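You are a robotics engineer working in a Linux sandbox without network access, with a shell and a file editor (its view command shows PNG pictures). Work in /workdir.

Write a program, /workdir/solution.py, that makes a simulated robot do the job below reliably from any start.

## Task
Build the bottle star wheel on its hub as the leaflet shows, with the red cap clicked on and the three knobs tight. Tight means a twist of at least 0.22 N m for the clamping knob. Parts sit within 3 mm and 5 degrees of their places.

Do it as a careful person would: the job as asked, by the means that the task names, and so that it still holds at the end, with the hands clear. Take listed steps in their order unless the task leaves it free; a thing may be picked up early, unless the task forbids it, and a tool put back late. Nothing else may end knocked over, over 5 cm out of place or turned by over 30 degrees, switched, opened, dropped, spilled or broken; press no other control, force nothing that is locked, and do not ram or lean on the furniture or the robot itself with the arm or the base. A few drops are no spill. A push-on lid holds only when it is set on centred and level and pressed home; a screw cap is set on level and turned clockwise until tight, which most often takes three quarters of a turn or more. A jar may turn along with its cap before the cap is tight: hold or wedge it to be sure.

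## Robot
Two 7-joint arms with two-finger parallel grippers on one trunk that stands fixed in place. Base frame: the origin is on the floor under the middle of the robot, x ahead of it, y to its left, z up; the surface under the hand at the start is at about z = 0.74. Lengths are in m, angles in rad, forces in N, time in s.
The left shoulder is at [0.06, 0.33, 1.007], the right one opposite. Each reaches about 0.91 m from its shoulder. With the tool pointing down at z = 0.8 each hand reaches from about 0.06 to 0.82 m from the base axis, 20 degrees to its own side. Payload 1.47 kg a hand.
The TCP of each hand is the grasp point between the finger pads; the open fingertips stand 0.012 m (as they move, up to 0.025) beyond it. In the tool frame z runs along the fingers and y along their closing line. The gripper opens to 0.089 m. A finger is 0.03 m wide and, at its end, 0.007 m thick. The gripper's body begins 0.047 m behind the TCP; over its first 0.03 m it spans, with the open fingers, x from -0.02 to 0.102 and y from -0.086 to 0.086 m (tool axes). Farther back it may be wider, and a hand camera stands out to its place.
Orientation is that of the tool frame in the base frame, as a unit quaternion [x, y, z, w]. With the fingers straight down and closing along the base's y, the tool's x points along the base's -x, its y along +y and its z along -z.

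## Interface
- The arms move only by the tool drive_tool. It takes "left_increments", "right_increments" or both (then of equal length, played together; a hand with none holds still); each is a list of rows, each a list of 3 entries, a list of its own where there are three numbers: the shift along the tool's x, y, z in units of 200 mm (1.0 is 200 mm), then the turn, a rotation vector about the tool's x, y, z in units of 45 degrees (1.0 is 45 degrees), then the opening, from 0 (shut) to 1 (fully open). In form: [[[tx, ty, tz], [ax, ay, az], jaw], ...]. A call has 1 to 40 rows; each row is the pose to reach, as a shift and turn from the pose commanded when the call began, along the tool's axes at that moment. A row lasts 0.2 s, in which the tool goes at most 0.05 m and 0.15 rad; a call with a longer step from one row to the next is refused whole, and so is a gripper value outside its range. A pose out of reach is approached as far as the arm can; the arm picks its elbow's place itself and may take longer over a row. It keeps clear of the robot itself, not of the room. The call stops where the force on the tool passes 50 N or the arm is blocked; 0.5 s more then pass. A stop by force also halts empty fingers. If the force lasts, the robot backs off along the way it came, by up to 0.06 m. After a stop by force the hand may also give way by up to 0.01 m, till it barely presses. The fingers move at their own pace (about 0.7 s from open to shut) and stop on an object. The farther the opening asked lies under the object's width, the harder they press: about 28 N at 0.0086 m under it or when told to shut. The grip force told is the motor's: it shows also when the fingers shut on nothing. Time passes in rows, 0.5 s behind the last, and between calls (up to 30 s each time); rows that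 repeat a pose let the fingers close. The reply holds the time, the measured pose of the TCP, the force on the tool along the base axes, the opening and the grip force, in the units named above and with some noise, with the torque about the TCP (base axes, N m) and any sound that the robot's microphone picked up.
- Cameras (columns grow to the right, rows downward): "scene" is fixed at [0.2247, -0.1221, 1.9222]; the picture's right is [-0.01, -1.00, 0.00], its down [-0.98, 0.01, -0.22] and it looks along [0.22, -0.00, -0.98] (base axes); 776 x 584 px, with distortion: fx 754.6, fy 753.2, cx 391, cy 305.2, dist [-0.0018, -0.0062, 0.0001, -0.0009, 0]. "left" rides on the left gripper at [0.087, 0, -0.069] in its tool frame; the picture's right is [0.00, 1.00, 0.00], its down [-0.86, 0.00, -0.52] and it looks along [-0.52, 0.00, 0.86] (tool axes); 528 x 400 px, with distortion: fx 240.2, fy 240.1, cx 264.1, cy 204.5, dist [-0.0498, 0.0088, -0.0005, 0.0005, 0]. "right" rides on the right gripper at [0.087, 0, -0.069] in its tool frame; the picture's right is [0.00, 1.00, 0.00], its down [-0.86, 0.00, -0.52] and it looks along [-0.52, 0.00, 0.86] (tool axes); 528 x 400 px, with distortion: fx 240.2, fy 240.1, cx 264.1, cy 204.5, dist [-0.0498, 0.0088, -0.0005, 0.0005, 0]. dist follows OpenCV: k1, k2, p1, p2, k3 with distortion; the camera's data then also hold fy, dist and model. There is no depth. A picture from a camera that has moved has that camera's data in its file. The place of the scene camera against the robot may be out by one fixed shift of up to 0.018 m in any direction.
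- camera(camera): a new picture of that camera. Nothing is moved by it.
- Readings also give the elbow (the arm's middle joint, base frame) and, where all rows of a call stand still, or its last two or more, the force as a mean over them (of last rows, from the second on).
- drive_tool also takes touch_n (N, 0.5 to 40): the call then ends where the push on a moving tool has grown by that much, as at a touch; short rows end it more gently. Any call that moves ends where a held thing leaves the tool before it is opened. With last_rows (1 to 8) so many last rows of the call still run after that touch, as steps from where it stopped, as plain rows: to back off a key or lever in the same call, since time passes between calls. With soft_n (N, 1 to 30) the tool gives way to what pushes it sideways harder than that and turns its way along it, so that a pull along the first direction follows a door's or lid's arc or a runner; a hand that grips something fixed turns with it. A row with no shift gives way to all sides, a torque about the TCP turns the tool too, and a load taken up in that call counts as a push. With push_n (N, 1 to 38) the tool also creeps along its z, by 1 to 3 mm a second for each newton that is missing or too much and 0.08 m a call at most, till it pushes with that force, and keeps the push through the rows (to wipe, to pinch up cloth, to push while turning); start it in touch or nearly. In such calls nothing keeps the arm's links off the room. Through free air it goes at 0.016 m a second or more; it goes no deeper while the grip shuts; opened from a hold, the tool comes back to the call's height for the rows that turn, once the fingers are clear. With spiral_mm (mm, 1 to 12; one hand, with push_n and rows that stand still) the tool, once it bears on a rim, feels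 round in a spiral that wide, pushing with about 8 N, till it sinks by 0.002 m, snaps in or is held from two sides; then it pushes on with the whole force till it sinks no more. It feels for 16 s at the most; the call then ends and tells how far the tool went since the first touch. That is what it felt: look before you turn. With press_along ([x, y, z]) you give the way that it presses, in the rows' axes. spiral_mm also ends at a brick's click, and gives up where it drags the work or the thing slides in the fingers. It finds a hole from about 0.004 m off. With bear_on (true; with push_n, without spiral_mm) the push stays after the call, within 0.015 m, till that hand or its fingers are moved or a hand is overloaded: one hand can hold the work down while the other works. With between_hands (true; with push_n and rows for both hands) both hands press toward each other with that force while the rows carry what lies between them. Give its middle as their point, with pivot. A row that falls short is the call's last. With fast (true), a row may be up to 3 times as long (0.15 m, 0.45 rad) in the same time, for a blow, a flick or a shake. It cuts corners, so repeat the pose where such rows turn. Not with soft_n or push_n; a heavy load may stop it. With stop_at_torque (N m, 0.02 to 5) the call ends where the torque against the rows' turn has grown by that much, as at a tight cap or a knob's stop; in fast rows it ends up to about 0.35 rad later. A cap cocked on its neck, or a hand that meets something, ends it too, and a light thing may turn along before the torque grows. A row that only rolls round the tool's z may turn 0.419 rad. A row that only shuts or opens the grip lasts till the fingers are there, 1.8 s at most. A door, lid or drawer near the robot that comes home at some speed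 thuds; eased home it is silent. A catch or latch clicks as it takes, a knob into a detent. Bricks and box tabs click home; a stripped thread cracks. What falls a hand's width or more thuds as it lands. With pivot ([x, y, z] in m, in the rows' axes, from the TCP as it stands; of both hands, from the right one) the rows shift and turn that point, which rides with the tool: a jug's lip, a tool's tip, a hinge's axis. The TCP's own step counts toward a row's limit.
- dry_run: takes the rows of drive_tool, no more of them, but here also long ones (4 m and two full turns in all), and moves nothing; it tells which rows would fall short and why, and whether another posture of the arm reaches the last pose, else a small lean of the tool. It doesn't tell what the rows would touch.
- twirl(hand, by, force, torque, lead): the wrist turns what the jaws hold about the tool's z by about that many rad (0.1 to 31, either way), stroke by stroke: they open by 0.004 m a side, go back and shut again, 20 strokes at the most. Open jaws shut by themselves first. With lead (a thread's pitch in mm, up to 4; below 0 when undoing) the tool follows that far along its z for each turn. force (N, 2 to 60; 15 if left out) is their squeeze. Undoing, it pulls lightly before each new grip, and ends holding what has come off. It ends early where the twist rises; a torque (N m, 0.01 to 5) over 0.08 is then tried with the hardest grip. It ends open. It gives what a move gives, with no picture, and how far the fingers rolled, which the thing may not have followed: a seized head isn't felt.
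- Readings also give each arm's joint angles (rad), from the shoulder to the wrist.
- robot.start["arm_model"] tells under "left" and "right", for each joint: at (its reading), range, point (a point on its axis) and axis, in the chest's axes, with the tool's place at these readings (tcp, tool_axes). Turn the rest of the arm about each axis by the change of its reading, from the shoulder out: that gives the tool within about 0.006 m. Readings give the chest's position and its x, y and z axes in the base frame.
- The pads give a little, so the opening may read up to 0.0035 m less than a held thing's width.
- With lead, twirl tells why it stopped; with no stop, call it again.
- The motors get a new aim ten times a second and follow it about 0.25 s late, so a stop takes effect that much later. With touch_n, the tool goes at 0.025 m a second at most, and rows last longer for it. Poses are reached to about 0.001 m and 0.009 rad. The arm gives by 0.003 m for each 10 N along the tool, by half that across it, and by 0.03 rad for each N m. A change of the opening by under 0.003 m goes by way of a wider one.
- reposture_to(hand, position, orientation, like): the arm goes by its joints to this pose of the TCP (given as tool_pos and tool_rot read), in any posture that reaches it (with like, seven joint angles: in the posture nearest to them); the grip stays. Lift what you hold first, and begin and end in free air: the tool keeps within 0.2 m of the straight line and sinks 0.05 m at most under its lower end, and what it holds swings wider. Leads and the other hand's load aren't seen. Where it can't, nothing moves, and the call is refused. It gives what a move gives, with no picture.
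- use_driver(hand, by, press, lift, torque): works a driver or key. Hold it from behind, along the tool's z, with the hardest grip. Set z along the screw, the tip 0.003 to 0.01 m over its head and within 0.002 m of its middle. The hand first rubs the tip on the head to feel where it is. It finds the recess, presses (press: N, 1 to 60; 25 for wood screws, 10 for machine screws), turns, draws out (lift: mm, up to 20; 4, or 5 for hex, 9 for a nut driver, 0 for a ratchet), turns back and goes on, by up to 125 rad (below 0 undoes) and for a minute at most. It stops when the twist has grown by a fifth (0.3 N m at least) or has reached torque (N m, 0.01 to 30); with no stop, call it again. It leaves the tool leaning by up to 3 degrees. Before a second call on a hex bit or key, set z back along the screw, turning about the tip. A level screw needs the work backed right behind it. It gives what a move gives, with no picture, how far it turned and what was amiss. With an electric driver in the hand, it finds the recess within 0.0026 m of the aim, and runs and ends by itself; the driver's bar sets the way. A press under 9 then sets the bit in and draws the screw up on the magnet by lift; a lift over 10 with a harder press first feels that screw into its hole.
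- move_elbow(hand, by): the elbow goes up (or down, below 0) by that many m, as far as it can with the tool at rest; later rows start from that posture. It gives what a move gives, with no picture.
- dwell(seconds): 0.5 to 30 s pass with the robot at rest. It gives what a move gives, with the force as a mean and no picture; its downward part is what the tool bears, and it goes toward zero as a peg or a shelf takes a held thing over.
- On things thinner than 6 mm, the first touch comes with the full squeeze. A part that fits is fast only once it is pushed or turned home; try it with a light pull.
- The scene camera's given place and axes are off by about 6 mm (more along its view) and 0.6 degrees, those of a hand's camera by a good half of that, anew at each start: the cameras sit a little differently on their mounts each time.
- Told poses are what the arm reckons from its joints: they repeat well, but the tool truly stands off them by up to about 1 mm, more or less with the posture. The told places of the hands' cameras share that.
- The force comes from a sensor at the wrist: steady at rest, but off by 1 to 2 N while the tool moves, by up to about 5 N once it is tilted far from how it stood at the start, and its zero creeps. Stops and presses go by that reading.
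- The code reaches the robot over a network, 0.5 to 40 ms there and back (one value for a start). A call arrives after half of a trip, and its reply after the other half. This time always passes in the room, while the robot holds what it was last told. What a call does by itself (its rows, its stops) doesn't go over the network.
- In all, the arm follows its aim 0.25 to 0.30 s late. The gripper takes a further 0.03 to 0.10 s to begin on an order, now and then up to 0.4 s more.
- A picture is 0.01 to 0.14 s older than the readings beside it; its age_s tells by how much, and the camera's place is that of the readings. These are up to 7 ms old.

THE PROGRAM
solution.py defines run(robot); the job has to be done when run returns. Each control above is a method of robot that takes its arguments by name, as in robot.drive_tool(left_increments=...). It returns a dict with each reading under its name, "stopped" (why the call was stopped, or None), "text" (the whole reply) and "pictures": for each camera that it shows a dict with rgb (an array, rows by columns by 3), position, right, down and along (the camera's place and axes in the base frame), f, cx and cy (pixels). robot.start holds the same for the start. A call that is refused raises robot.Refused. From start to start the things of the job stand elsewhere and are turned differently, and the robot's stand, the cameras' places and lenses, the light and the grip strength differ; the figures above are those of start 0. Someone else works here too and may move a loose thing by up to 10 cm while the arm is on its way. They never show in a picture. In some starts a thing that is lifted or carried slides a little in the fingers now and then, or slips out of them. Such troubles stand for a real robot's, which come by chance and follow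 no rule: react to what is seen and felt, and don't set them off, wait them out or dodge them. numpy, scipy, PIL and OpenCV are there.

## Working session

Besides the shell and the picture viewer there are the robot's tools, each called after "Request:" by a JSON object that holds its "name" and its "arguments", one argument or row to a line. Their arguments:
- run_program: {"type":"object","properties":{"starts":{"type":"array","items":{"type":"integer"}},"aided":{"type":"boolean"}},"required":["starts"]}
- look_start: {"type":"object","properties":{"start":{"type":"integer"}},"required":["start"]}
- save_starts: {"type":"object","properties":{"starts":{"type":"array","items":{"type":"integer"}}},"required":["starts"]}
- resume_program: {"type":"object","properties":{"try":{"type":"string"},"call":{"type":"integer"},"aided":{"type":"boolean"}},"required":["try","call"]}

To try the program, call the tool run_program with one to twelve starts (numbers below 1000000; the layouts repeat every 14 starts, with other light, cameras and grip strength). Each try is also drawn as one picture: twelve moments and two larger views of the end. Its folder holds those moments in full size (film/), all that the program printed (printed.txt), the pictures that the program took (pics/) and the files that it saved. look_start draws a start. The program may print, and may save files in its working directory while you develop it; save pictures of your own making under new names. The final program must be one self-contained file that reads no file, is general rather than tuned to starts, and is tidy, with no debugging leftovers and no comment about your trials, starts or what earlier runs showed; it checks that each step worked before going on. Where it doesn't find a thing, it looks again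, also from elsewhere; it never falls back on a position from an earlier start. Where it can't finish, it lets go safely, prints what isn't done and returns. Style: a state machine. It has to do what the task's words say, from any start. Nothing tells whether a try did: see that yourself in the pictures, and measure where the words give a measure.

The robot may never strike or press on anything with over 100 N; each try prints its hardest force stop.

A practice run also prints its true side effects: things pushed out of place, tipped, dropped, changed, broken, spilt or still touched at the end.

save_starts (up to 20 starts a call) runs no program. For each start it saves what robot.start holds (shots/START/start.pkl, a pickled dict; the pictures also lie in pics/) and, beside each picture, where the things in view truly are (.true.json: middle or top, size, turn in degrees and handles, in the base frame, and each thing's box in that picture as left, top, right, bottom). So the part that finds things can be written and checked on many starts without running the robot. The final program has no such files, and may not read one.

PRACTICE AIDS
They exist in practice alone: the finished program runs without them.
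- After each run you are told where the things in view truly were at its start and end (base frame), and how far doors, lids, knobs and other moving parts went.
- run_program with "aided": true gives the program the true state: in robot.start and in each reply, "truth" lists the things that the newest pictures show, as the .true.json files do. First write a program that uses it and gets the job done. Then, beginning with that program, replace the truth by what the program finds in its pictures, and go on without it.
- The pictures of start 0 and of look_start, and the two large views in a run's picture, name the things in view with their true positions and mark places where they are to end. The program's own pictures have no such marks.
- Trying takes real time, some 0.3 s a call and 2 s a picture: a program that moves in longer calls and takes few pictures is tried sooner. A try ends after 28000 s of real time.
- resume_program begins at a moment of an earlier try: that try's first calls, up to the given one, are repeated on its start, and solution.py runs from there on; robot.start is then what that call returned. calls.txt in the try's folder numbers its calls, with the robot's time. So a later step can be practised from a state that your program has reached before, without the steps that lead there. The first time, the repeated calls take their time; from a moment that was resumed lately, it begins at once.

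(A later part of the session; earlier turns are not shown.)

```bash
cd /workdir; cat dev/src/40_plan.py
```

```text
# ---------------------------------------------------------------- room for the hand

MARGINS = (1, 2, 3, 5, 8)     # mm that the hand keeps off things when it grips or lets go
TRAVEL_MARGIN = 25            # mm that it keeps off them on its way
JAW_GAP = 0.005               # between each open finger and the part


@lru_cache(maxsize=None)
def gripper_points(millimetres):
    """Points all over the hand at this opening, close together on the fingers."""
    points = []
    for box in gripper_boxes(millimetres * MM):
        spacing = 4 * MM if box[2] > -0.02 else 8 * MM if box[2] > -0.1 else 16 * MM
        steps = [np.linspace(-1, 1, int(2 * half / spacing) + 2) for half in box[3:]]
        grid = np.stack(np.meshgrid(*steps), -1).reshape(-1, 3)
        points.append(box[:3] + grid[np.abs(grid).max(1) == 1] * box[3:])
    return np.vstack(points)


def hand_points(*openings):
    return np.vstack([gripper_points(round(opening / MM)) for opening in openings])


class Room:
    """The heights that the hand has to stay above, grown sideways by several margins."""

    def __init__(self, things, wall):
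        heights = relief(things) / MM
        heights = np.where(heights > 0, np.minimum(heights + 1.5, 255), 0).astype(np.uint8)
        heights |= cv2.resize(np.uint8(wall) * 255, heights.shape[::-1], interpolation=cv2.INTER_NEAREST)
        self.grown = {margin: cv2.dilate(heights, round_brush(margin)) for margin in (0, *MARGINS)}
        self.grown[TRAVEL_MARGIN] = cv2.dilate(heights, np.ones((2 * TRAVEL_MARGIN,) * 2))

    def lack(self, points, margin):
        """How far the points have to rise to be clear; below zero if they are."""
        return (TABLE_Z + MM * self.grown[margin][cells(points, MM)] - points[..., 2]).max(-1)

    def clearance(self, points):
        """The widest margin that the points keep, 0 if they would touch something."""
        points = points[points[:, 2] < TABLE_Z + 0.26]
        return next((margin for margin in MARGINS[::-1] if self.lack(points, margin) <= 0), 0)

    def height(self, pose, points, floor=0.06):
        """The height of the tool at which these points of it travel safely."""
        points = apply(pose, points[::3])
        return pose[2, 3] + max(self.lack(points, TRAVEL_MARGIN), TABLE_Z + floor - points[:, 2].min()) + 0.02

    def route(self, arm, start, joints, goal, points, floor=0.06, step=0.04, turn=0.13):
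        """A way up, across and down to the goal that the arm can follow, and its joints there."""
        for spins in (0, 1, -1):
            across = [start] + line(start, goal, step, turn, spins)
            heights = np.array([max(pose[2, 3], self.height(pose, points, floor)) for pose in across])
            apart = np.abs(np.arange(len(across)) - np.arange(len(across))[:, None])
            heights = (heights - 0.018 * np.maximum(apart - 1, 0)).max(1)
            across = [shifted(pose, UP * (height - pose[2, 3])) for pose, height in zip(across, heights)]
            path = (line(start, across[0], 0.025, turn) + across[:1]) * bool(heights[0] > start[2, 3] + 0.005)
            path += across[1:] + line(across[-1], goal, 0.025, turn) * bool(heights[-1] > goal[2, 3])
            trail = arm.follow(joints, path)
            if trail:
                return path, trail[-1]
        return None, None


# ---------------------------------------------------------------- grips

class Pinch:
    """Two opposite places where a shape can be squeezed, in mm and degrees.

    The fingers close across width along one of the azimuths (any, if None), on a patch
    of this breadth round the centre between two heights.  In a grip for fitting the
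    part, the tool is along its axis with the fingertips at the height tip.
    """

    def __init__(self, width, heights, tip=None, azimuths=None, centre=(0, 0), breadth=0):
        self.width, self.tip, self.azimuths = width * MM, tip, azimuths
        self.centre = np.r_[centre, 0] * MM
        self.patch = np.array(list(product(np.linspace(-breadth / 2, breadth / 2, 3), np.arange(*heights, 1.0)))) * MM

    def frames(self, pose):
        """Frames on the part whose y is a closing line, for the part at this pose."""
        level = np.degrees(np.arctan2(pose[2, 1], pose[2, 0])) + 90 if abs(pose[2, 2]) < 0.99 else -np.degrees(heading(pose))
        return [upright(self.centre, (azimuth - 90) * DEG) for azimuth in self.azimuths or level + np.arange(0, 360, 15)]


PINCHES = {SPACER: [Pinch(20, (1, 30), 18)],
           PAD: [Pinch(7.5, (55, 70), 57.5, (0, 180), (6.05, 0), 24), Pinch(25.4, (3, 70), 57.5, (90, 270), (6.05, 0), 7),
                 Pinch(20.3, (3, 54), None, (0, 180), (-0.35, 0), 15)],
           DISC: [Pinch(39.5, (7, 20), 11)],
           CAP: [Pinch(29.6, (1, 16), 5)],
           WASHER: [Pinch(21.6, (0, 3), -2.5), Pinch(21.6, (0, 3), 0.4)],
           KNOB: [Pinch(30, (28, 41), 31, range(30, 360, 60)), Pinch(33, (28, 41)), Pinch(15.6, (1, 27))]}
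RIGHTINGS = [(0,), (90, -90), (180,)]     # leans at which a part may be set down, the best first


class Plan:
    """A move of a thing by an arm; hold is the tool's pose on the thing, seat is where it is fitted."""

    def __init__(self, arm, thing, hold, width, goal, seat=None, droop=0.0, way=()):
        self.arm, self.thing, self.hold, self.width = arm, thing, hold, width
        self.goal, self.seat, self.droop, self.way = goal, seat, droop, list(way)

    @property
    def opening(self):
        return self.width + 2 * JAW_GAP

    def points(self):
        """The hand and its load, along the tool's axes."""
        return np.vstack([hand_points(self.width), apply(inverse(self.hold), self.thing.shape.skin)])


def slides_off(shape, pose, hold, width):
    """Whether the fingers squeeze nothing but the pinch, and open ones pass the part straight up."""
    shut, parted = (apply(hold, hand_points(opening)[::2]) for opening in (width + 2 * MM, width + 2 * JAW_GAP))
    rising = parted + np.arange(0, 2 * shape.reach, 5 * MM)[:, None, None] * pose[2, :3]
    near = [points[np.linalg.norm(points - shape.middle, axis=-1) < shape.reach + 2 * MM] for points in (shut, rising)]
    return shape.distance(near[0]).min(initial=1) > -0.6 * MM and shape.distance(near[1]).min(initial=1) > 1.2 * MM


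def fitting_grips(thing):
    for pinch in PINCHES[thing.shape]:
        if pinch.tip is not None:
            for base in pinch.frames(thing.pose):
                yield base @ frame(UP * (pinch.tip * MM + fingertip(pinch.width))) @ about("y", np.pi), pinch


def turning_grips(thing, room, leans):
    """Grips from which the thing can be set down at one of these leans: score, hold, width, axes."""
    offsets = np.array(list(product(np.arange(-40, 41, 2), np.arange(-70, 71, 2)))) * MM
    for pinch in PINCHES[thing.shape]:
        tips = np.array(list(product((-0.0155, 0, 0.0155), (-1, 1), (0, 1, 2), (0, -0.011, -0.03))))
        tips = np.c_[tips[:, 0], tips[:, 1] * (pinch.width / 2 + tips[:, 2] * (JAW_GAP + 0.007) / 2), tips[:, 3]]
        for base, slant, rest in product(pinch.frames(thing.pose), np.arange(-180, 180, 15), leans):
            tool = about("y", np.pi + slant * DEG)
            source = thing.pose @ base @ tool
            tilts = np.degrees(np.arctan2(source[2, 0], -source[2, 2])), wrapped(slant + rest, 360)
            if abs(source[2, 1]) > 0.5 or not all(-47 < tilt < 62 for tilt in tilts):
                continue
            patch = pinch.patch @ tool[np.ix_((0, 2), (0, 2))] - offsets[:, None]
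            covered = (np.abs(patch[..., 0]) < 0.014) & (patch[..., 1] < -0.5 * MM) & (patch[..., 1] > -0.03)
            length = covered.sum(1) / 3
            usable = np.flatnonzero(length >= min(7, len(pinch.patch) / 3 - 1))
            fingers = tips + np.insert(offsets[usable], 1, 0, 1)[:, None]
            axes = (about("y", rest * DEG) @ inverse(base))[:3, :3]
            landed = thing.shape.resting(axes, np.zeros(2), 0) @ base @ tool
            free = (room.lack(apply(source, fingers), 2) < -1.5 * MM) & (apply(landed, fingers)[..., 2].min(1) > 2 * MM)
            if free.any():
                usable = usable[free]
                middle = (patch[usable] * covered[usable, :, None]).sum(1) / covered[usable].sum(1)[:, None]
                scores = np.minimum(length[usable], 16) - 150 * np.linalg.norm(middle + (0, 0.01), axis=1)
                side, deep = offsets[usable[scores.argmax()]]
                hold = base @ tool @ frame((side, 0, deep - fingertip(pinch.width)))
                yield scores.max() - 0.002 * np.sum((np.array(tilts) - 5) ** 2), hold, pinch.width, axes


# ---------------------------------------------------------------- handling a star plate

# A plate is held by the tip of one arm, where it would swivel if it were carried level.
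# So it is tipped up as it is lifted, laid on the far stud, and levelled on that.
PLATE_WIDTH = 0.028
HINGE = frame((0.103, 0, 0.006))
STUD_TOP = 0.112


def drooped(angle):
    return HINGE @ about("y", -angle) @ inverse(HINGE)


def tipping(room, pose, hold, droop):
    """The tool's way from the grip until the plate hangs clear, even if it swivels."""
    path, rise = [], 0.0
    for angle in np.arange(3, 67, 3) * DEG:
        skin = apply(pose @ drooped(angle), PLATE.skin)
        rise = max(rise, room.lack(skin, 0) + 2 * MM, apply(pose, PLATE.skin)[:, 2].min() - skin[:, 2].min())
        path.append(shifted(pose @ drooped(min(angle, droop)) @ hold, UP * rise))
    return path


def levelling(level, hold, droop, swivel):
    """The tool's way while the plate, hanging at droop + swivel, is levelled on the far stud."""
    path = []
    for share in np.linspace(1, 0, int((droop + swivel) / (3 * DEG)) + 2):
        angle = share * (droop + swivel)
        hinge = (-0.042, 0, 0) + apply(about("y", -angle), (0.145 + 0.025 * np.sin(angle), 0, 0.006))
        path.append(level @ frame(hinge - HINGE[:3, 3]) @ drooped(share * droop) @ hold)
    return path


def hanging_points(hold, droop):
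    plates = [apply(inverse(hold) @ drooped(angle * DEG - droop), PLATE.skin) for angle in (droop / DEG, 45, 66)]
    return np.vstack([hand_points(PLATE_WIDTH), *plates])


# ---------------------------------------------------------------- choosing the next move

class Seat:
    """Where a part belongs; it meets its guide entry mm higher, and is let go drop mm higher."""

    def __init__(self, shape, pose, entry, drop):
        self.shape, self.pose, self.entry, self.drop = shape, pose, entry * MM, drop * MM

    def turns(self):
        return np.arange(self.shape.fold or 24) * 2 * np.pi / (self.shape.fold or 24)


class Planner:
    """Plans on what is known of the table."""

    def __init__(self, arms, things, wall, bare):
        self.arms, self.things, self.wall, self.bare = arms, things, wall, bare
        self.hub = next(thing for thing in things if thing.shape is HUB)
        self.rooms = {}

    def room(self, without=None):
        if without not in self.rooms:
            self.rooms[without] = Room([thing for thing in self.things if thing is not without], self.wall)
        return self.rooms[without]

    def covered(self, thing):
        others = [other for other in self.things if other.loose and other is not thing
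                  and np.linalg.norm(other.middle - thing.middle) < other.shape.reach + thing.shape.reach]
        top = thing.middle + 0.85 * (thing.skin - thing.middle)
        return bool(others) and (TABLE_Z + relief(others)[cells(top, MM)] - top[:, 2]).max() > 8 * MM

    def next_move(self, seats):
        """The fitting of a part if one can be fitted, else a move that makes way for that."""
        shape = seats[0].shape
        loose = sorted((thing for thing in self.things if thing.loose),
                       key=lambda thing: np.linalg.norm(thing.middle - self.hub.middle))
        parts = [thing for thing in loose if thing.shape is shape]
        small = [thing for thing in loose if thing.shape is not PLATE]
        if shape is PLATE:
            under = [thing for thing in small if np.linalg.norm((thing.middle - self.hub.middle)[:2])
                     < (0.135 if lean(thing.pose) < 30 * DEG else 0.16)]
            plans = map(self.setting_down, under) if under else (self.laying(thing, seats[0]) for thing in parts)
        else:
            parts.sort(key=lambda thing: self.arms[0].posture(tool_down(thing.middle, np.pi / 2 * self.arms[0].side)) is None)
            plans = (self.fitting(thing, seats) for thing in parts)
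        in_way = [other for other in small if other not in parts and other.moves < 2
                  and any(other.shape.distance(apply(inverse(other.pose), part.skin)).min() < 0.06 for part in parts)]
        for attempts in (plans, (self.setting_down(thing) for thing in parts if shape is not PLATE), map(self.setting_down, in_way)):
            for plan in filter(None, attempts):
                return plan
        raise Trouble(f"no way to fit a {shape.name}")

    def fitting(self, thing, seats):
        if lean(thing.pose) > 30 * DEG or self.covered(thing):
            return None
        room, options = self.room(thing), []
        for hold, pinch in fitting_grips(thing):
            points = hand_points(pinch.width, pinch.width + 2 * JAW_GAP)
            source = room.clearance(apply(thing.pose @ hold, points))
            if source < 2 or not slides_off(thing.shape, thing.pose, hold, pinch.width):
                continue
            for number, seat in enumerate(seats):
                for turn in seat.turns()[::1 if thing.shape.fold else 2]:
                    goal = seat.pose @ upright(UP * seat.drop, turn)
                    target = room.clearance(apply(goal @ hold, points))
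                    swing = abs(wrapped(heading(goal @ hold) - heading(thing.pose @ hold)))
                    score = min(source, 5) + min(target, 5) + (source + target) / 8 - 0.4 * swing
                    score -= 2 * PINCHES[thing.shape].index(pinch) + 0.5 * number
                    if target >= 1:
                        options.append((score, hold, pinch.width, goal, seat))
        options.sort(key=lambda option: -option[0])
        for arm in self.arms:
            reaches = lru_cache(None)(lambda key: arm.posture(np.frombuffer(key).reshape(4, 4)) is not None)
            for _, hold, width, goal, seat in options:
                poses = thing.pose @ hold, goal @ hold, shifted(goal @ hold, UP * (seat.entry + 0.04))
                if all(reaches(np.round(pose, 4).tobytes()) for pose in poses):
                    return Plan(arm, thing, hold, width, goal, seat)
        return None

    def free_spots(self, thing):
        """Clear places on the table within reach of the arm that is nearest the hub, the handiest first."""
        grid = centres(Finder.CELL)
        free = self.bare & (self.room(thing).grown[2][cells(grid, MM)] == 0)
        space = cv2.distanceTransform(np.uint8(free), cv2.DIST_L2, 5)[::6, ::6].ravel() * Finder.CELL
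        spots = grid[::6, ::6].reshape(-1, 2)
        away = np.linalg.norm(spots - self.hub.middle[:2], axis=1)
        shoulder = min((arm.shoulder for arm in self.arms), key=lambda point: np.linalg.norm(point - self.hub.middle))
        good = ((space > thing.shape.reach + 0.008) & (away > 0.15 + thing.shape.reach)
                & (np.linalg.norm(spots - shoulder[:2], axis=1) < 0.65))
        cost = away + 0.5 * np.linalg.norm(spots - thing.middle[:2], axis=1) - 5 * np.minimum(space, 0.05)
        return spots[good][np.argsort(cost[good])]

    def landing(self, arm, thing, hold, width, axes):
        """A pose on a free spot at which the arm can set the thing down and grip it anew, or None."""
        room, holds = self.room(thing), [(hold, width)]
        landed = Thing(thing.shape, thing.shape.resting(axes, AREA.mean(0), TABLE_Z))
        if axes[2, 2] < 0.9:
            grips = sorted(turning_grips(landed, Room([], self.wall & False), RIGHTINGS[int(axes[2, 2] < -0.9)]),
                           key=lambda grip: -grip[0])
            holds += islice(((grip[1], grip[2]) for grip in grips if slides_off(thing.shape, landed.pose, *grip[1:3])), 1)
        points = np.vstack([apply(grip, hand_points(size, size + 2 * JAW_GAP)) for grip, size in holds])
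        facing = heading(thing.pose @ hold) - heading(landed.pose @ hold)
        for spot in self.free_spots(thing)[:360:3]:
            for turn in (0, 30, -30, 60, -60, 90, -90, 120, -120, 150, -150, 180):
                goal = thing.shape.resting(about("z", facing + turn * DEG)[:3, :3] @ axes, spot, TABLE_Z)
                if room.lack(apply(shifted(goal, UP * MM), points), 8) <= 0 and all(
                        arm.posture(shifted(goal @ grip, UP * rise)) is not None for grip, _ in holds for rise in (0, 0.12)):
                    return goal
        return None

    def setting_down(self, thing):
        """A move to a free spot that leaves the thing upright, or at least no worse than it is."""
        if self.covered(thing) or thing.moves > 5:
            return None
        room = self.room(thing)
        for leans in RIGHTINGS[:1 + round(lean(thing.pose) / (90 * DEG))]:
            grips = sorted(turning_grips(thing, room, leans), key=lambda grip: -grip[0])
            for least in (3, 2):
                usable = ((hold, width, axes) for _, hold, width, axes in grips
                          if room.clearance(apply(thing.pose @ hold, hand_points(width, width + 2 * JAW_GAP))) >= least
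                          and slides_off(thing.shape, thing.pose, hold, width)
                          and slides_off(thing.shape, frame(axes=axes), hold, width))
                for (hold, width, axes), arm in product(islice(usable, 30), self.arms):
                    if all(arm.posture(shifted(thing.pose @ hold, UP * rise)) is not None for rise in (0, 0.1)):
                        goal = self.landing(arm, thing, hold, width, axes)
                        if goal is not None:
                            return Plan(arm, thing, hold, width, goal)
        return None

    def laying(self, thing, seat):
        """The fitting of a plate, tipped as far as an arm can manage."""
        room, points = self.room(thing), hand_points(PLATE_WIDTH, PLATE_WIDTH + 2 * JAW_GAP)
        for droop, flip, arm in product(np.radians((55, 45, 30, 15, 0)), (0, np.pi), self.arms):
            options = []
            for tip, side, deep in product(np.radians(range(0, 360, 60)), np.radians((60, 180, 300)), (-0.001, 0.002, 0.007)):
                hold = frame((0.111, 0, fingertip(PLATE_WIDTH) - deep)) @ about("y", np.pi) @ about("z", flip)
                source, goal = thing.pose @ about("z", tip), seat.pose @ about("z", side)
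                drop = max(seat.drop, room.lack(apply(goal @ hold, points), 2))
                clear = room.clearance(apply(source @ hold, points))
                if (clear >= 2 or deep < 0 and room.lack(apply(source @ hold, points), 2) < 2 * MM) and drop < 0.01:
                    cost = abs(wrapped(heading(goal) - heading(source))) - 0.3 * clear
                    cost += 300 * abs(deep - (0.002 if droop > 40 * DEG else 0.007))
                    options.append((cost, source, shifted(goal, UP * drop), hold))
            for _, source, goal, hold in sorted(options, key=lambda option: option[0]):
                way = self.plate_way(arm, room, source, goal, hold, droop)
                if way:
                    thing.pose = source
                    return Plan(arm, thing, hold, PLATE_WIDTH, goal, seat, droop, way)
        return None

    def plate_way(self, arm, room, source, goal, hold, droop):
        """The tool's whole way with a plate, if the arm can keep to it."""
        level = shifted(goal, UP * (self.hub.pose[2, 3] + STUD_TOP - goal[2, 3]))
        up, down = tipping(room, source, hold, droop), levelling(level, hold, droop, 60 * DEG - droop)
        joints = arm.posture(source @ hold)
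        if joints is None or any(arm.posture(pose) is None for pose in (goal @ hold, up[-1], down[0])):
            return None
        if room.clearance(np.vstack([apply(shifted(pose, UP * 3 * MM), hand_points(PLATE_WIDTH)) for pose in up[::3] + down[::3]])) < 1:
            return None
        trail, down = arm.follow(joints, up), down + line(down[-1], goal @ hold, 0.02, 0.1)
        across, joints = room.route(arm, up[-1], trail[-1], down[0], hanging_points(hold, droop), 0) if trail else (None, None)
        return up + across + down if across and arm.follow(joints, down) else None


def leaflet(hub):
    """The seats of each step of the leaflet, for a hub at this pose."""
    def on_studs(shape, height, drop):
        return [Seat(shape, hub @ frame(np.r_[stud, height] * MM), STUD_TOP / MM - height, drop) for stud in STUDS]

    def on_post(shape, height, entry, drop):
        return [Seat(shape, hub @ frame(UP * height * MM), entry - height, drop)]

    slots = [Seat(PAD, hub @ about("z", angle * DEG) @ frame((0.0699, 0, 0.035)), 54, 0.5) for angle in range(30, 360, 60)]
    return [on_post(PLATE, 35, 112, 1), on_studs(SPACER, 47, 0.5), on_post(PLATE, 77, 112, 1), slots,
            on_post(DISC, 89, 112, 0.5), on_post(CAP, 110, 120, 0), on_studs(WASHER, 95, 4.5), on_studs(KNOB, 97.6, 0)]


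def open_seats(hub, fitted):
    """The free seats of the first step of the leaflet that is not complete."""
    for seats in leaflet(hub.pose):
        free = [seat for seat in seats if not any(
            thing.shape is seat.shape and np.linalg.norm(twist_to(thing.pose, seat.pose)[:3]) < 0.015 for thing in fitted)]
        if free:
            return free
    return []
```

```bash
cd /workdir; cat dev/src/50_build.py; cat dev/devhooks.py
```

```text
# ---------------------------------------------------------------- the state machine

MOST_TROUBLES = 30
MOST_SURVEYS = 6
PAD_MIDDLE = frame((0, 0, 0.018))     # where the fingers squeeze a part, along the tool's axes


def grip_doubt(tool, pose, spreads):
    """A prior for a held thing, from spreads along and about the tool's axes in mm and degrees."""
    back, lever = tool[:3, :3].T, (tool @ PAD_MIDDLE - pose)[:3, 3]
    link = np.block([[back, back @ np.cross(lever, np.eye(3))], [np.zeros((3, 3)), back]])
    return link.T @ np.diag(1 / (np.array(spreads) * ([MM] * 3 + [DEG] * 3)) ** 2) @ link


class Builder:
    """Each state is a method that does one step, checks it and returns the next state."""

    def __init__(self, robot):
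        self.bench = Bench(robot)
        self.plan = self.load = self.source = None
        self.surveys = self.troubles = self.put_backs = 0

    @property
    def arm(self):
        return self.bench.arms[0]

    def run(self, state):
        while state:
            try:
                DEV.note("==", state.__name__)  #dev
                state = state()
            except Trouble as trouble:
                DEV.note("TROUBLE", trouble)  #dev
                print(f"Setback: {trouble}.")
                self.troubles += 1
                state = self.recover

    # -- finding and choosing

    def survey(self):
        if self.surveys == MOST_SURVEYS:
            return self.give_up
        self.surveys += 1
        self.bench.survey(self.surveys - 1)
        return self.examine

    def examine(self):
        """A close look at each part that is doubtful or not upright, and wherever a missing one may be."""
        bench = self.bench
        for thing in [thing for thing in bench.things if thing.loose and thing.shape in SMALL]:
            if thing in bench.things and (thing.merit < SURE or lean(thing.pose) > 12 * DEG):
                DEV.note("examine", thing.shape.name, thing.pose, thing.merit)  #dev
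                bench.things.remove(thing)
                bench.inspect(thing.middle)
        for spot in bench.unsure[:6]:
            if bench.missing(SMALL):
                DEV.note("examine spot", spot, [s.name for s in bench.missing(SMALL)])  #dev
                bench.inspect(np.r_[spot, TABLE_Z])
        DEV.things("KNOWN", bench.things)  #dev
        return self.survey if bench.missing(SMALL + [PLATE, PLATE, DISC]) and self.surveys == 1 else self.choose

    def choose(self):
        bench, self.plan = self.bench, None
        DEV.snapshot(self)  #dev
        seats = open_seats(bench.hub, bench.fitted)
        if not seats or len(bench.fitted) >= STOP_AFTER:
            return self.finish
        if not any(thing.loose and thing.shape is seats[0].shape for thing in bench.things):
            return self.survey
        self.plan = bench.planner().next_move(seats)
        DEV.note("PLAN", self.plan.arm.hand, self.plan.thing.shape.name, self.plan.thing.pose, "->", self.plan.goal, "seat" if self.plan.seat else "table", "w", self.plan.width * 1e3, "droop", self.plan.droop / DEG, "tool", self.plan.thing.pose @ self.plan.hold)  #dev
        return self.approach

    # -- taking a part

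    def lookouts(self):
        """The tool's way from a place beside the part to one just over it; the camera sees it from both."""
        plan, room = self.plan, self.bench.room()
        grip, points = plan.thing.pose @ plan.hold, hand_points(plan.opening + 0.03)
        poses = [shifted(grip @ frame((0, aside, -0.025)), UP * 0.02) for aside in (0, 0.07, -0.07)]
        lacks = [room.lack(np.vstack([apply(step, points) for step in [poses[0]] + line(poses[0], pose, 0.01, 1)]), 8) for pose in poses]
        near, *beside = [shifted(pose, UP * max(0, lack + 0.012)) for pose, lack in zip(poses, lacks)]
        beside = min(beside, key=lambda pose: pose[2, 3] + 0.2 * np.linalg.norm(pose[:3, 3] - plan.arm.shoulder)
                     + (plan.arm.posture(pose) is None))
        return beside, shifted(near, UP * (beside[2, 3] - near[2, 3])), near

    def approach(self):
        """Goes over the part and makes sure of its place."""
        bench, plan = self.bench, self.plan
        arm, thing = plan.arm, plan.thing
        bench.use(arm)
        arm.jaw = (plan.opening + 0.03) / FULL_OPEN
        beside, over, near = self.lookouts()
        across = line(beside, over, 0.025, 0.1) + line(over, near, 0.02, 0.1)
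        bench.travel(arm, beside, then=across + line(near, thing.pose @ plan.hold, 0.02, 0.1) + plan.way)
        views, others = [arm.look()], bench.others(thing)
        if arm.drive(across + [near]):
            raise Trouble(f"the hand met something over the {thing.shape.name}")
        views.append(arm.look())
        pose = fit(thing.shape, thing.pose, views, others, doubt(3, 1 + 4 * np.sin(lean(thing.pose)), 5), (8, 4, 2))[0]
        score, change = merit(thing.shape, pose, views[1:], others), twist_to(thing.pose, pose)
        DEV.note("  seen", change * 1e3, score)  #dev
        if score < 0.33:
            raise Trouble(f"the {thing.shape.name} is not where it was")
        thing.pose = pose
        return self.grip if np.linalg.norm(change[:3]) < 0.005 else self.choose

    def grip(self):
        plan, arm = self.plan, self.arm
        grip = plan.thing.pose @ plan.hold
        arm.slide(shifted(grip, UP * (arm.aim[2, 3] - grip[2, 3])), 0.01, rest=1, jaw=plan.opening)
        stopped = arm.slide(grip, 0.005, rest=1, touch_n=6)
        if stopped and arm.pose[2, 3] > grip[2, 3] + 1.5 * MM:
            DEV.feel("  blocked", arm, stopped)  #dev
            raise Trouble(f"the fingers met something on the way down to the {plan.thing.shape.name}")
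        arm.set_jaws(0)
        DEV.feel("  gripped", arm, stopped)  #dev
        if not -0.005 < arm.opening - plan.width < 0.0045:
            raise Trouble(f"the fingers did not close on the {plan.thing.shape.name} as they should")
        landed = inverse(grip) @ arm.pose
        plan.hold = plan.hold @ frame(landed[:3, 3] * (1, 0, 1))
        self.load, self.source, self.put_backs = plan.thing, plan.thing.pose, 0
        return self.tip_plate if plan.thing.shape is PLATE else self.lift

    def lift(self):
        plan, arm = self.plan, self.arm
        self.carry(line(arm.aim, shifted(arm.aim, UP * 0.03), 0.008, 0.1))
        self.measure_hold(arm.look(), (0.6, 0.5, 0.6, 0.4, 1.2, 0.7))
        return self.align if plan.seat else self.set_down

    def carry(self, path, **options):
        stopped = self.arm.drive(path + path[-1:], **options)
        if stopped:
            DEV.feel("  carry", self.arm, stopped)  #dev
            raise Trouble(f"the {self.load.shape.name} was held up or lost on its way")

    def measure_hold(self, view, spreads=(0.3, 0.3, 0.4, 0.2, 0.5, 0.4)):
        """Finds how the part sits in the fingers; it may have slid or turned there."""
        plan, shape = self.plan, self.load.shape
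        if self.arm.opening < plan.width - 0.006:
            raise Trouble(f"the {shape.name} slipped out of the fingers")
        held = inverse(plan.hold)
        guesses = [(view.tool @ held, spreads, 0.1)]
        guesses += [(shifted(view.tool @ PAD_MIDDLE @ about("y", turn * DEG) @ inverse(PAD_MIDDLE) @ held, -UP * drop * MM),
                     (2, 0.5, 4, 0.5, 10, 1.5), 0) for drop, turn in product((0, 6), (0, -15, 15))]
        found = []
        for guess, widths, bonus in guesses:
            pose, score = fit(shape, guess, [view], (), grip_doubt(view.tool, guess, widths), (6, 3, 2))
            found.append((score + bonus, pose))
            if found[0][0] > 0.72:
                break
        score, pose = max(found, key=lambda entry: entry[0])
        DEV.note("  hold", twist_to(held, inverse(view.tool) @ pose) * 1e3, np.array([entry[0] for entry in found]))  #dev
        if score < 0.3:
            raise Trouble(f"the {shape.name} does not show in the fingers")
        self.load.pose, plan.hold = pose, inverse(pose) @ view.tool

    # -- setting a part down on the table

    def set_down(self):
        bench, plan, arm, thing = self.bench, self.plan, self.arm, self.load
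        above = shifted(plan.goal, UP * 0.02) @ plan.hold
        bench.travel(arm, above, plan.points(), thing, then=[plan.goal @ plan.hold])
        with suppress(Trouble):
            self.measure_hold(arm.look())
        arm.slide(shifted(plan.goal, UP * 0.008) @ plan.hold, 0.01)
        stopped = arm.slide(shifted(plan.goal, -UP * 0.004) @ plan.hold, 0.002, touch_n=3)
        DEV.feel("  landed", arm, stopped)  #dev
        DEV.note("  above table", (arm.pose @ inverse(plan.hold))[2, 3] * 1e3 - plan.goal[2, 3] * 1e3)  #dev
        thing.moves += 1
        self.let_go(plan.goal)
        views, others = [arm.look()], bench.others(thing)
        pose = fit(thing.shape, thing.pose, views, others, doubt(3, 0.5 + 4 * np.sin(lean(thing.pose)), 15, 0.7), (8, 4, 2))[0]
        score = merit(thing.shape, pose, views, others)
        DEV.note("  set down", twist_to(thing.pose, pose) * 1e3, score)  #dev
        if score < SURE:
            raise Trouble(f"the {thing.shape.name} did not stay where it was set down")
        thing.pose = pose
        return self.choose

    def let_go(self, pose):
        """Opens the fingers, and rises until they are clear of the part at this pose."""
        arm, thing = self.arm, self.load
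        arm.set_jaws(self.plan.opening)
        thing.pose, self.load = pose, None
        lack = self.bench.room().lack(apply(arm.aim, hand_points(self.plan.opening + 0.03)), 8)
        arm.slide(shifted(arm.aim, UP * max(lack + 0.012, 0.035)), 0.012)
        arm.drive([arm.aim] * 2, jaw=self.plan.opening + 0.03)

    # -- fitting a small part

    def align(self):
        """Brings the part over its seat."""
        bench, plan, arm = self.bench, self.plan, self.arm
        above = shifted(plan.goal, UP * (plan.seat.entry - plan.seat.drop + 0.008)) @ plan.hold
        bench.travel(arm, above, plan.points(), self.load, then=line(above, plan.goal @ plan.hold, 0.02, 0.1))
        return self.insert

    def insert(self):
        """Measures the part and its seat in one picture, and lowers it; if it sticks, feels its way."""
        bench, plan, arm, shape = self.bench, self.plan, self.arm, self.load.shape
        depth = plan.seat.entry - plan.seat.drop
        for attempt in range(4):
            view = arm.look()
            self.measure_hold(view)
            correction = bench.correction([view], self.load)
            entry, goal = (correction @ shifted(plan.goal, UP * rise) @ plan.hold for rise in (depth + 0.003, 0))
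            arm.settle(entry)
            stopped = arm.slide(shifted(arm.aim, (goal - entry)[:3, 3]), 0.004, rest=1, touch_n=8)
            DEV.feel("  inserted", arm, stopped)  #dev
            DEV.note("  short", twist_to(goal, arm.pose) * 1e3)  #dev
            allowed = {CAP: 0.007, KNOB: 0.009}.get(shape, 0.002)
            if arm.pose[2, 3] - goal[2, 3] > allowed and shape is not WASHER:
                if arm.pose[2, 3] - goal[2, 3] < depth - 0.006:
                    arm.push(18, 8, soft_n=3)
                elif attempt:
                    arm.push(10, 2, spiral_mm=3)
                DEV.note("  short", twist_to(goal, arm.pose) * 1e3)  #dev
            seated = arm.pose[2, 3] - goal[2, 3] < allowed + 0.001
            if seated and shape is WASHER:
                self.measure_hold(arm.look())
                seated = lean(self.load.pose) < 8 * DEG and self.load.pose[2, 3] < plan.goal[2, 3] + 0.005
            if seated:
                return {CAP: self.press_cap, KNOB: self.screw_knob}.get(shape, self.release)
            self.carry(line(arm.aim, shifted(arm.aim, UP * (entry[2, 3] + 0.005 - arm.aim[2, 3])), 0.006, 0.1))
        raise Trouble(f"the {shape.name} does not go onto its seat")

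    def release(self):
        self.let_go(frame(self.plan.seat.pose[:3, 3], self.plan.goal[:3, :3]))
        return self.check

    def press_cap(self):
        rig = self.bench.rig
        rig.heard = ""
        for newtons in (25, 35):
            self.arm.push(newtons, 8)
            if rig.heard:
                return self.release
        raise Trouble("the red cap did not click")

    def screw_knob(self):
        arm = self.arm
        for _ in range(2):
            stopped = self.bench.rig.call("twirl", hand=arm.hand, by=31, force=20, torque=0.35, lead=1.25)
            arm.aim = arm.pose
            DEV.feel("  twirled", arm, stopped)  #dev
            DEV.note("  short", twist_to(self.plan.goal @ self.plan.hold, arm.pose) * 1e3, stopped)  #dev
            if stopped:
                break
        return self.release

    def check(self):
        """Sees that the part sits on its seat."""
        bench, thing = self.bench, self.plan.thing
        views, others = [self.arm.look()], bench.others(thing)
        for closer in (False, True):
            views = bench.views_round(thing.middle) if closer else views
            expected = bench.correction(views, thing) @ thing.pose
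            poses = [fit(thing.shape, expected @ about("z", turn * DEG), views, others, doubt(0.7, 1, 10, 2), (5, 3, 2))[0]
                     for turn in ((0, 20, 40) if thing.shape is KNOB else (0,))]
            score, pose = max(((merit(thing.shape, pose, views, others), pose) for pose in poses), key=lambda entry: entry[0])
            error = twist_to(expected, pose)
            DEV.note("  CHECK", thing.shape.name, error * 1e3, score)  #dev
            if score > 0.33 and np.linalg.norm(error[:3]) < 0.0025 and np.linalg.norm(error[3:5]) < 4 * DEG:
                thing.loose = False
                bench.fitted.append(thing)
                return self.choose
        raise Trouble(f"the {thing.shape.name} does not sit on its seat")

    # -- fitting a star plate

    def measure_swivel(self, view, swivels):
        """Finds how the plate sits in the fingers; gives how far it has swivelled there, if that shows."""
        plan = self.plan
        if self.arm.opening < 0.015:
            raise Trouble("the star plate slipped out of the fingers")
        found = []
        for swivel in swivels:
            guess = view.tool @ inverse(plan.hold) @ drooped(swivel * DEG)
            found.append(fit(PLATE, guess, [view], (), grip_doubt(view.tool, guess, (4, 1, 4, 1, 8, 2)), (24, 12, 6, 3, 2)))
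            if found[-1][1] > 0.55:
                break
        pose, score = max(found, key=lambda entry: entry[1])
        hold = inverse(pose) @ view.tool
        swivel = turn_of((hold @ inverse(plan.hold))[:3, :3])[1]
        DEV.note("  swivel", swivel / DEG, twist_to(plan.hold, drooped(swivel) @ hold) * 1e3, np.array([entry[1] for entry in found]), "op", self.arm.opening * 1e3)  #dev
        if score < 0.3:
            return None
        self.load.pose, plan.hold = pose, drooped(swivel) @ hold
        return swivel

    def on_stud_tops(self):
        return shifted(self.plan.goal, UP * (TABLE_Z + STUD_TOP - self.plan.goal[2, 3]))

    def tip_plate(self):
        self.carry(tipping(self.bench.room(self.load), self.source, self.plan.hold, self.plan.droop))
        self.measure_swivel(self.arm.look(), range(0, int(85 - self.plan.droop / DEG), 8))
        return self.level_plate

    def level_plate(self):
        bench, plan, arm = self.bench, self.plan, self.arm
        down = levelling(self.on_stud_tops(), plan.hold, plan.droop, 60 * DEG - plan.droop)
        bench.travel(arm, down[0], hanging_points(plan.hold, plan.droop), self.load, 0, down, 0.6)
        swivel = self.measure_swivel(arm.look(), range(0, int(85 - plan.droop / DEG), 8))
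        swivel = max(60 * DEG - plan.droop, 0 if swivel is None else swivel + 5 * DEG)
        self.carry(levelling(self.on_stud_tops(), plan.hold, plan.droop, swivel), touch_n=12)
        return self.lower_plate

    def lower_plate(self):
        plan, arm = self.plan, self.arm
        for attempt in range(4):
            if self.measure_swivel(arm.look(), (0, 4, -4, 8)) is None:
                raise Trouble("the star plate does not show in the fingers")
            entry, goal = shifted(self.on_stud_tops(), UP * MM) @ plan.hold, plan.goal @ plan.hold
            arm.settle(entry)
            stopped = arm.slide(shifted(arm.aim, (goal - entry)[:3, 3]), 0.004, rest=1, touch_n=12)
            DEV.feel("  lowered", arm, stopped)  #dev
            DEV.note("  short", twist_to(goal, arm.pose) * 1e3)  #dev
            if arm.pose[2, 3] < (goal[2, 3] + 0.005 if attempt < 2 else entry[2, 3] - 0.016):
                return self.release
            self.carry(line(arm.aim, shifted(arm.aim, UP * (entry[2, 3] - arm.aim[2, 3])), 0.004, 0.1))
        raise Trouble("the star plate does not go onto the studs")

    # -- setbacks and the end

    def recover(self):
        """Frees the hand, and looks for the part that was being handled."""
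        bench, arm, plan = self.bench, self.arm, self.plan
        if self.load and arm.opening > 0.6 * plan.width:
            return self.give_up
        if self.troubles >= MOST_TROUBLES:
            return self.give_up
        if plan is None:
            return self.survey
        thing, self.plan = plan.thing, None
        if self.load:
            thing.pose, self.load = arm.pose @ inverse(plan.hold), None
        arm.set_jaws(max(plan.opening, arm.opening))
        bench.things.remove(thing)
        bench.inspect(np.r_[thing.middle[:2], min(thing.middle[2], TABLE_Z + 0.08)])
        return self.survey if bench.missing([thing.shape] * (LARGE + SMALL).count(thing.shape)) else self.choose

    def give_up(self):
        print("Not done.")

    def finish(self):
        for arm in self.bench.arms:
            self.bench.park(arm)
        print("The star wheel is built.")


def run(robot):
    builder = Builder(robot)
    builder.run(builder.survey)


# ---- dev hooks (not in the final program)
import pickle as _pickle, time as _time, base64 as _b64, zlib as _zlib, traceback as _tb
np.set_printoptions(precision=2, suppress=True, linewidth=220)
def _show(T): return np.r_[T[:3, 3] * 1000, np.degrees([heading(T), lean(T)])].round(1)
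class _Dev:
    calls = 0; clock = 0; log = None; t0 = _time.time()
    def fmt(self, a):
        if isinstance(a, np.ndarray) and a.shape == (4, 4): return ' '.join(str(_show(a)).split())
        if isinstance(a, np.ndarray): return ' '.join(str(a).split())
        if isinstance(a, (float, np.floating)): return '%.3g' % a
        return str(a)
    def note(self, *a):
        if self.log is None: self.log = open('log.txt', 'w')
        self.log.write('%d %.0f ' % (self.calls, self.clock) + ' '.join(self.fmt(x) for x in a) + '\n'); self.log.flush()
    def things(self, tag, things):
        for t in things: self.note(tag, t.shape.name, t.pose, t.merit)
    def called(self, rig, control, arm=None):
        self.calls += 1
        if arm:
            with open('views.txt', 'a') as f: f.write(' '.join(map(str, [self.calls, arm.opening, *arm.offset, *arm.joints])) + '\n')
        if control != 'camera':
            r = rig.readings; self.clock = r['clock']
            extra = [l[:400] for l in r['text'].split('\n') if l.strip() and 'joints allow' not in l and not l.startswith(('left_', 'right_', 'clock', 'chest', 'stopped in'))]
            if extra: self.note('    TEXT', control, extra, [k for k in r if 'joints allow' not in k and not k.startswith(('left_', 'right_', 'clock', 'chest', 'stopped', 'text', 'pictures'))])
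    def feel(self, tag, arm, why=None):
        self.note(tag, arm.pose[:3, 3] * 1e3, 'F', arm.reading('contact_force'), 'Tq', arm.reading('wrist_torque'), 'op %.1f' % (arm.opening * 1e3), arm.reading('grasp_force'), why and why[:90])
    def snapshot(self, b):
        be = b.bench; idx = lambda t: be.things.index(t)
        s = dict(things=[(t.shape.name, t.pose, t.loose, t.merit, t.moves) for t in be.things], fitted=[idx(t) for t in be.fitted], wall=np.packbits(be.wall), top=np.packbits(be.top),
                 mounts=dict(be.rig.mounts), arms=[(a.hand, a.aim, a.jaw, a.offset) for a in be.arms], calls=self.calls, unsure=be.unsure,
                 start={k: be.rig.robot.start[k] for k in ('arm_model', 'chest position', 'chest axes')}, extra={k: v for k, v in vars(b).items() if isinstance(v, (int, float, bool))})
        _pickle.dump(s, open('state_%04d.pkl' % self.calls, 'wb'))
    def restore(self, robot, blob):
        s = _pickle.loads(_zlib.decompress(_b64.b64decode(blob)))
        for k, v in s['start'].items(): robot.start[k] = v
        b = Builder(robot); be = b.bench; shapes = {x.name: x for x in LARGE + SMALL}
        for n, p, l, m, mv in s['things']:
            be.things.append(Thing(shapes[n], p, l, m)); be.things[-1].moves = mv; be.things[-1].pose = p
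        be.fitted += [be.things[i] for i in s['fitted']]
        un = lambda x: np.unpackbits(x)[:be.wall.size].reshape(be.wall.shape) > 0
        be.wall, be.top, be.unsure = un(s['wall']), un(s['top']), s['unsure']
        be.ready = True; be.rig.mounts.update(s['mounts']); by = {a.hand: a for a in be.arms}
        be.arms[:] = [by[a[0]] for a in s['arms']]
        for h, aim, jaw, off in s['arms']: by[h].aim, by[h].jaw, by[h].offset = aim, jaw, off
        vars(b).update(s['extra']); self.calls = s['calls']
        return b
DEV = _Dev()
```

```bash
cd /workdir; cat dev/simplan.py; cat dev/ld.py; cat dev/replay.py; cat dev/prep.sh; cat dev/rv.py; cat dev/lg.sh; ls dev dev/cache runs
```

```text
_n=__name__; __name__='x'; exec(open('/workdir/dev/replay.py').read()); __name__=_n
class FakeRobot:
    def __init__(s,L): s.start=pickle.load(open(f'/workdir/shots/{L}/start.pkl','rb'))
def bench_of(L):
    f=[f for f in glob.glob('/workdir/dev/cache/r_*.pkl') if int(f[-6:-4])%14==L][0]; T,top,wall=pickle.load(open(f,'rb'))
    b=Bench(FakeRobot(L)); b.things=[Thing(SHAPES[n],p,l,m) for n,p,l,m in T]; b.top,b.wall=top,wall; return b
tl=lambda T:'%.0f'%np.degrees(np.arctan2(T[2,0],-T[2,2]))
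def simulate(L,b=None,stop=None):
    b=b or bench_of(L); out=[]; T0=time.time()
    while len(out)<45:
        seats=open_seats(b.hub,b.fitted)
        if not seats or seats[0].shape is stop: break
        if not any(t.loose and t.shape is seats[0].shape for t in b.things): out.append('MISSING '+seats[0].shape.name); break
        t0=time.time()
        try: plan=b.planner().next_move(seats)
        except Trouble as e: out.append('FAIL '+str(e)+str([show(t.pose).round() for t in b.things if t.loose and t.shape is seats[0].shape])); break
        t=plan.thing; b.arms.sort(key=lambda a:a is not plan.arm)
        d=f'{plan.arm.hand[0].upper()}:{t.shape.name.split()[-1]}'
        if t.shape is PLATE:
            d+='(D%.0f psi%.0f%s)'%(plan.droop/DEG,heading(plan.goal)/DEG,' out' if plan.hold[0,0]>0 else '')
            if lean(t.pose)<2*DEG and t.pose[2,3]>0.752 and b.missing([RISER]*2): b.things.append(Thing(RISER,upright((*t.pose[:2,3],TABLE_Z))))
        elif not plan.seat: d+='[%.0f>%.0f w%.0f tilt %s>%s %s to %s]'%(lean(t.pose)/DEG,lean(plan.goal)/DEG,plan.width/MM,tl(t.pose@plan.hold),tl(plan.goal@plan.hold),(t.middle[:2]*100).round().astype(int),(plan.goal[:2,3]*100).round().astype(int))
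        elif t.shape is PAD: d+='%.0f'%(plan.width/MM)
        if time.time()-t0>4: d+='<%.0fs>'%(time.time()-t0)
        out.append(d)
        if plan.seat: t.pose=frame(plan.seat.pose[:3,3],plan.goal[:3,:3]); t.loose=False; b.fitted.append(t)
        else: t.pose=plan.goal; t.moves+=1
    print(L," ".join(o for o in out if "(" in o or "FAIL" in o or "MISS" in o or "<" in o or '[' in o),len(out),'%.0fs'%(time.time()-T0),flush=True); return b
if __name__=='__main__':
  for L in map(int,sys.argv[1:]): simulate(L)
import glob,pickle,sys,time,json
for _f in sorted(glob.glob("/workdir/dev/src/*.py"))+["/workdir/dev/devhooks.py"]: exec(compile(open(_f).read(),_f,'exec'))
sys.path.insert(0,'/workdir/dev')
from mont import mont
np.set_printoptions(precision=2,suppress=True,linewidth=180)
def overlay(view,items,zoom=4,half=60,others=(),centre=None,flip=False):
    c=view.project(apply(items[0][1],items[0][0].middle)) if centre is None else np.array(centre)
    x0,y0=np.round(c-half).astype(int)
    im=cv2.warpAffine(view.rgb,np.array([[zoom,0,-x0*zoom],[0,zoom,-y0*zoom]],float),(int(2*half*zoom),int(2*half*zoom)),flags=cv2.INTER_CUBIC)
    for sh,T in items:
        o=Outline(sh,T,view,others,2); r,w=o.match(T,1.5)
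        for p,ww in zip(o.pixels,w):
            cv2.circle(im,tuple(np.round((p-[x0,y0])*zoom).astype(int)),1,(0,255,255) if ww>0.4 else (255,0,255),-1)
    return im[::-1,::-1] if flip else im
def show(T): return np.r_[T[:3,3]*1000,np.degrees([heading(T),lean(T)])]
def shots(run):
    out=[]
    for s in pickle.load(open(glob.glob(f'/workdir/runs/{run}*/shots.pkl')[0],'rb')):
        C=s['tool']@CAMERA
        v=View(dict(right=C[:3,0],down=C[:3,1],along=C[:3,2],position=C[:3,3],f=s['focal'][0],fy=s['focal'][1],cx=s['centre'][0],cy=s['centre'][1],dist=s['lens'],rgb=s['rgb']),s['hand'],s['opening'],{s['hand']:s['mount']})
        v.tag=s['tag']; out.append(v)
    return out
def rectify(v,x0,x1,y0,y1,z,mmpx=0.5,grid=0.01):
    xs=np.arange(x1,x0,-mmpx*MM); ys=np.arange(y1,y0,-mmpx*MM)
    P=np.stack(np.broadcast_arrays(xs[:,None],ys[None,:],z),-1); px=v.project(P).astype(np.float32)
    im=cv2.remap(v.rgb,px,None,cv2.INTER_CUBIC)
    if grid:
        for x in np.arange(np.ceil(x0/grid),x1/grid)*grid:
            for y in np.arange(np.ceil(y0/grid),y1/grid)*grid:
                big=abs(x/0.05-round(x/0.05))<1e-6 and abs(y/0.05-round(y/0.05))<1e-6
                cv2.circle(im,(int(round((y1-y)/mmpx/MM)),int(round((x1-x)/mmpx/MM))),2 if big else 0,(0,255,255) if big else (0,0,255),-1)
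    return im
# offline replay of the survey's finder on a run's sweep pictures
exec(open('/workdir/dev/rv.py').read())
import resource,re
def rss(): return resource.getrusage(resource.RUSAGE_SELF).ru_maxrss//1024
def nums(l): return [np.array(x.split(),float) for x in re.findall(r'\[([^\]]*)\]',l)]
def sweep_views(R):
    """sweep views with mounts and offsets from the log, and the hub"""
    first=R.lines(' large ')[0][0]; V=[R.view(c) for c in R.files if c<=first]
    for c,l in R.lines('calibrated'): R.mounts[l.split()[3]]=nudged(CAMERA,nums(l)[0]*1e-3)
    seen={l.split()[4]:nums(l)[0][:3]*1e-3 for c,l in R.lines('hub seen')}; hub=np.r_[np.mean(list(seen.values()),0)[:2],0.74]
    for v in V: v.tool=shifted(v.tool,hub-seen.get(v.hand,hub))
    return V,Thing(HUB,upright(hub))
def large_of(V,hub):
    F=Finder(V,[hub]); things=[hub]
    for sh in (PLATE,PLATE,DISC,RAIL,TRAY,RISER,RISER):
        P,m=F.large(sh)
        if m>0.35: things.append(Thing(sh,P,sh not in FIXTURES,m)); F.explain(things[-1])
    return F,things
if __name__=='__main__':
  for name in sys.argv[1:]:
    R=Run(name); V,hub=sweep_views(R); t0=time.time(); F,things=large_of(V,hub)
    top,wall=F.ground(hub.middle)
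    things+=F.gather(SMALL,cv2.dilate(np.uint8(top),round_brush(4))>0)
    print(name,rss(),'%.0fs'%(time.time()-t0),' '.join('%s:%.2f'%(t.shape.name[:3],t.merit) for t in things),flush=True)
    pickle.dump(([(t.shape.name,t.pose,t.loose,t.merit) for t in things],top,wall),open(f'/workdir/dev/cache/r_{name}.pkl','wb'))
#!/bin/bash
# prep.sh script args... : split args over two processes
export OMP_NUM_THREADS=1 OPENBLAS_NUM_THREADS=1; cd /workdir; s=$1; shift; a=(); b=(); i=0
for x in "$@"; do if (( i++ % 2 )); then b+=($x); else a+=($x); fi; done
python3 $s "${a[@]}" > /tmp/o1 2>&1 & python3 $s "${b[@]}" > /tmp/o2 2>&1; wait; cat /tmp/o1 /tmp/o2 | tr -s ' '
exec(open('/workdir/dev/ld.py').read())
SHAPES={x.name:x for x in LARGE+SMALL}
HUBS={0:(.53,-.15),3:(.53,-.15),4:(.53,-.15),1:(.53,-.25),2:(.53,-.05),7:(.53,-.05),10:(.53,-.05),5:(.58,0),6:(.58,-.2),13:(.58,-.2),8:(.58,-.05),9:(.53,0),11:(.48,-.1),12:(.63,-.15)}
class Run:
    def __init__(s,name):
        s.dir=glob.glob(f'/workdir/runs/{name}')[0]; s.start=int(s.dir.split('start')[-1]); s.hub=upright((*HUBS[s.start%14],0.74))
        fs=[f for f in glob.glob(s.dir+'/pics/*.png') if not f.split('/')[-1].startswith('000')]; fs.sort(key=lambda f:int(f.split('/')[-1].split('_')[0]))
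        s.log=open(s.dir+'/log.txt').read().split('\n'); s.meta={}
        try:
            with open(s.dir+'/views.txt') as f: s.meta={int(l.split()[0]):np.array(l.split()[1:],float) for l in f}
        except OSError: pass
        calls=sorted(s.meta) or [int(l.split()[0]) for l in open(s.dir+'/calls.txt') if 'camera' in l]
        s.files=dict(zip(calls,fs[len(fs)-len(calls):])); s.mounts={h:CAMERA for h in HANDS}
        s.states=sorted(int(f[-8:-4]) for f in glob.glob(s.dir+'/state_*.pkl'))
    def view(s,call,opening=0.0889):
        f=s.files[call]; p=json.load(open(f[:-4]+'.json')); p['rgb']=cv2.imread(f)[...,::-1]
        v=View(p,f[:-4].split('_')[-1],s.meta[call][0] if call in s.meta else opening,s.mounts,s.meta[call][1:4] if call in s.meta else 0); v.call=call; return v
    def state(s,call):
        st=pickle.load(open(s.dir+'/state_%04d.pkl'%max(c for c in s.states if c<=call),'rb')); th=[]
        for n,p,l,m,mv in st['things']: th.append(Thing(SHAPES[n],p,l,m)); th[-1].pose=p
        st['T']=th; st['F']=[th[i] for i in st['fitted']]; return st
    def lines(s,word): return [(int(l.split()[0]),l) for l in s.log if word in l]
#!/bin/bash
# lg.sh RUNGLOB [egrep pattern] : log without noise
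for d in /workdir/runs/$1; do echo "--- $(basename $d)"; grep -v -E '^[0-9]+ [0-9]+ (==|large|small|KNOWN|recheck)' $d/log.txt | grep -E "${2:-.}" | cut -c1-${3:-200}; done
dev:
base0.py
base1.py
cache
det.py
devhooks.py
e1.py
e2.py
e3.py
e4.py
kin0.py
ld.py
lg.sh
m1.py
measure_models.py
mk.sh
mont.py
mounts0.pkl
par.sh
prep.sh
rect.py
replay.py
rv.py
shapefit.py
simplan.py
sol_017.py
src
src_old
sv.py
t1.py
t2.py
t3.py
t4.py
tb.py

dev/cache:
all0.pkl
all1.pkl
all10.pkl
all11.pkl
all12.pkl
all13.pkl
all2.pkl
all3.pkl
all4.pkl
all5.pkl
all6.pkl
all7.pkl
all8.pkl
all9.pkl
large0.pkl
large1.pkl
large10.pkl
large11.pkl
large12.pkl
large13.pkl
large2.pkl
large3.pkl
large4.pkl
large5.pkl
large6.pkl
large7.pkl
large8.pkl
large9.pkl
m0.pkl
m1.pkl
m10.pkl
m11.pkl
m12.pkl
m13.pkl
m2.pkl
m3.pkl
m4.pkl
m5.pkl
m6.pkl
m7.pkl
m8.pkl
m9.pkl
r_017_start15.pkl
r_017_start16.pkl
r_017_start18.pkl
r_017_start19.pkl
r_017_start20.pkl
r_019_start28.pkl
r_019_start31.pkl
r_019_start35.pkl
r_019_start36.pkl
r_019_start37.pkl
r_019_start38.pkl
r_019_start39.pkl
r_019_start40.pkl
r_019_start41.pkl

runs:
002_start13
003_start0
004_start0
005_start0
006_start1
007_start0
008_start0
009_start0
010_start0
011_start14
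011_start15
012_start14
013_start14
014_start16
014_start17
014_start18
014_start19
014_start20
014_start21
014_start22
014_start23
014_start24
014_start25
014_start26
014_start27
015_start16
016_start16
016_start18
016_start19
017_start15
017_start16
017_start18
017_start19
017_start20
018_start16
019_start28
019_start31
019_start35
019_start36
019_start37
019_start38
019_start39
019_start40
019_start41
```

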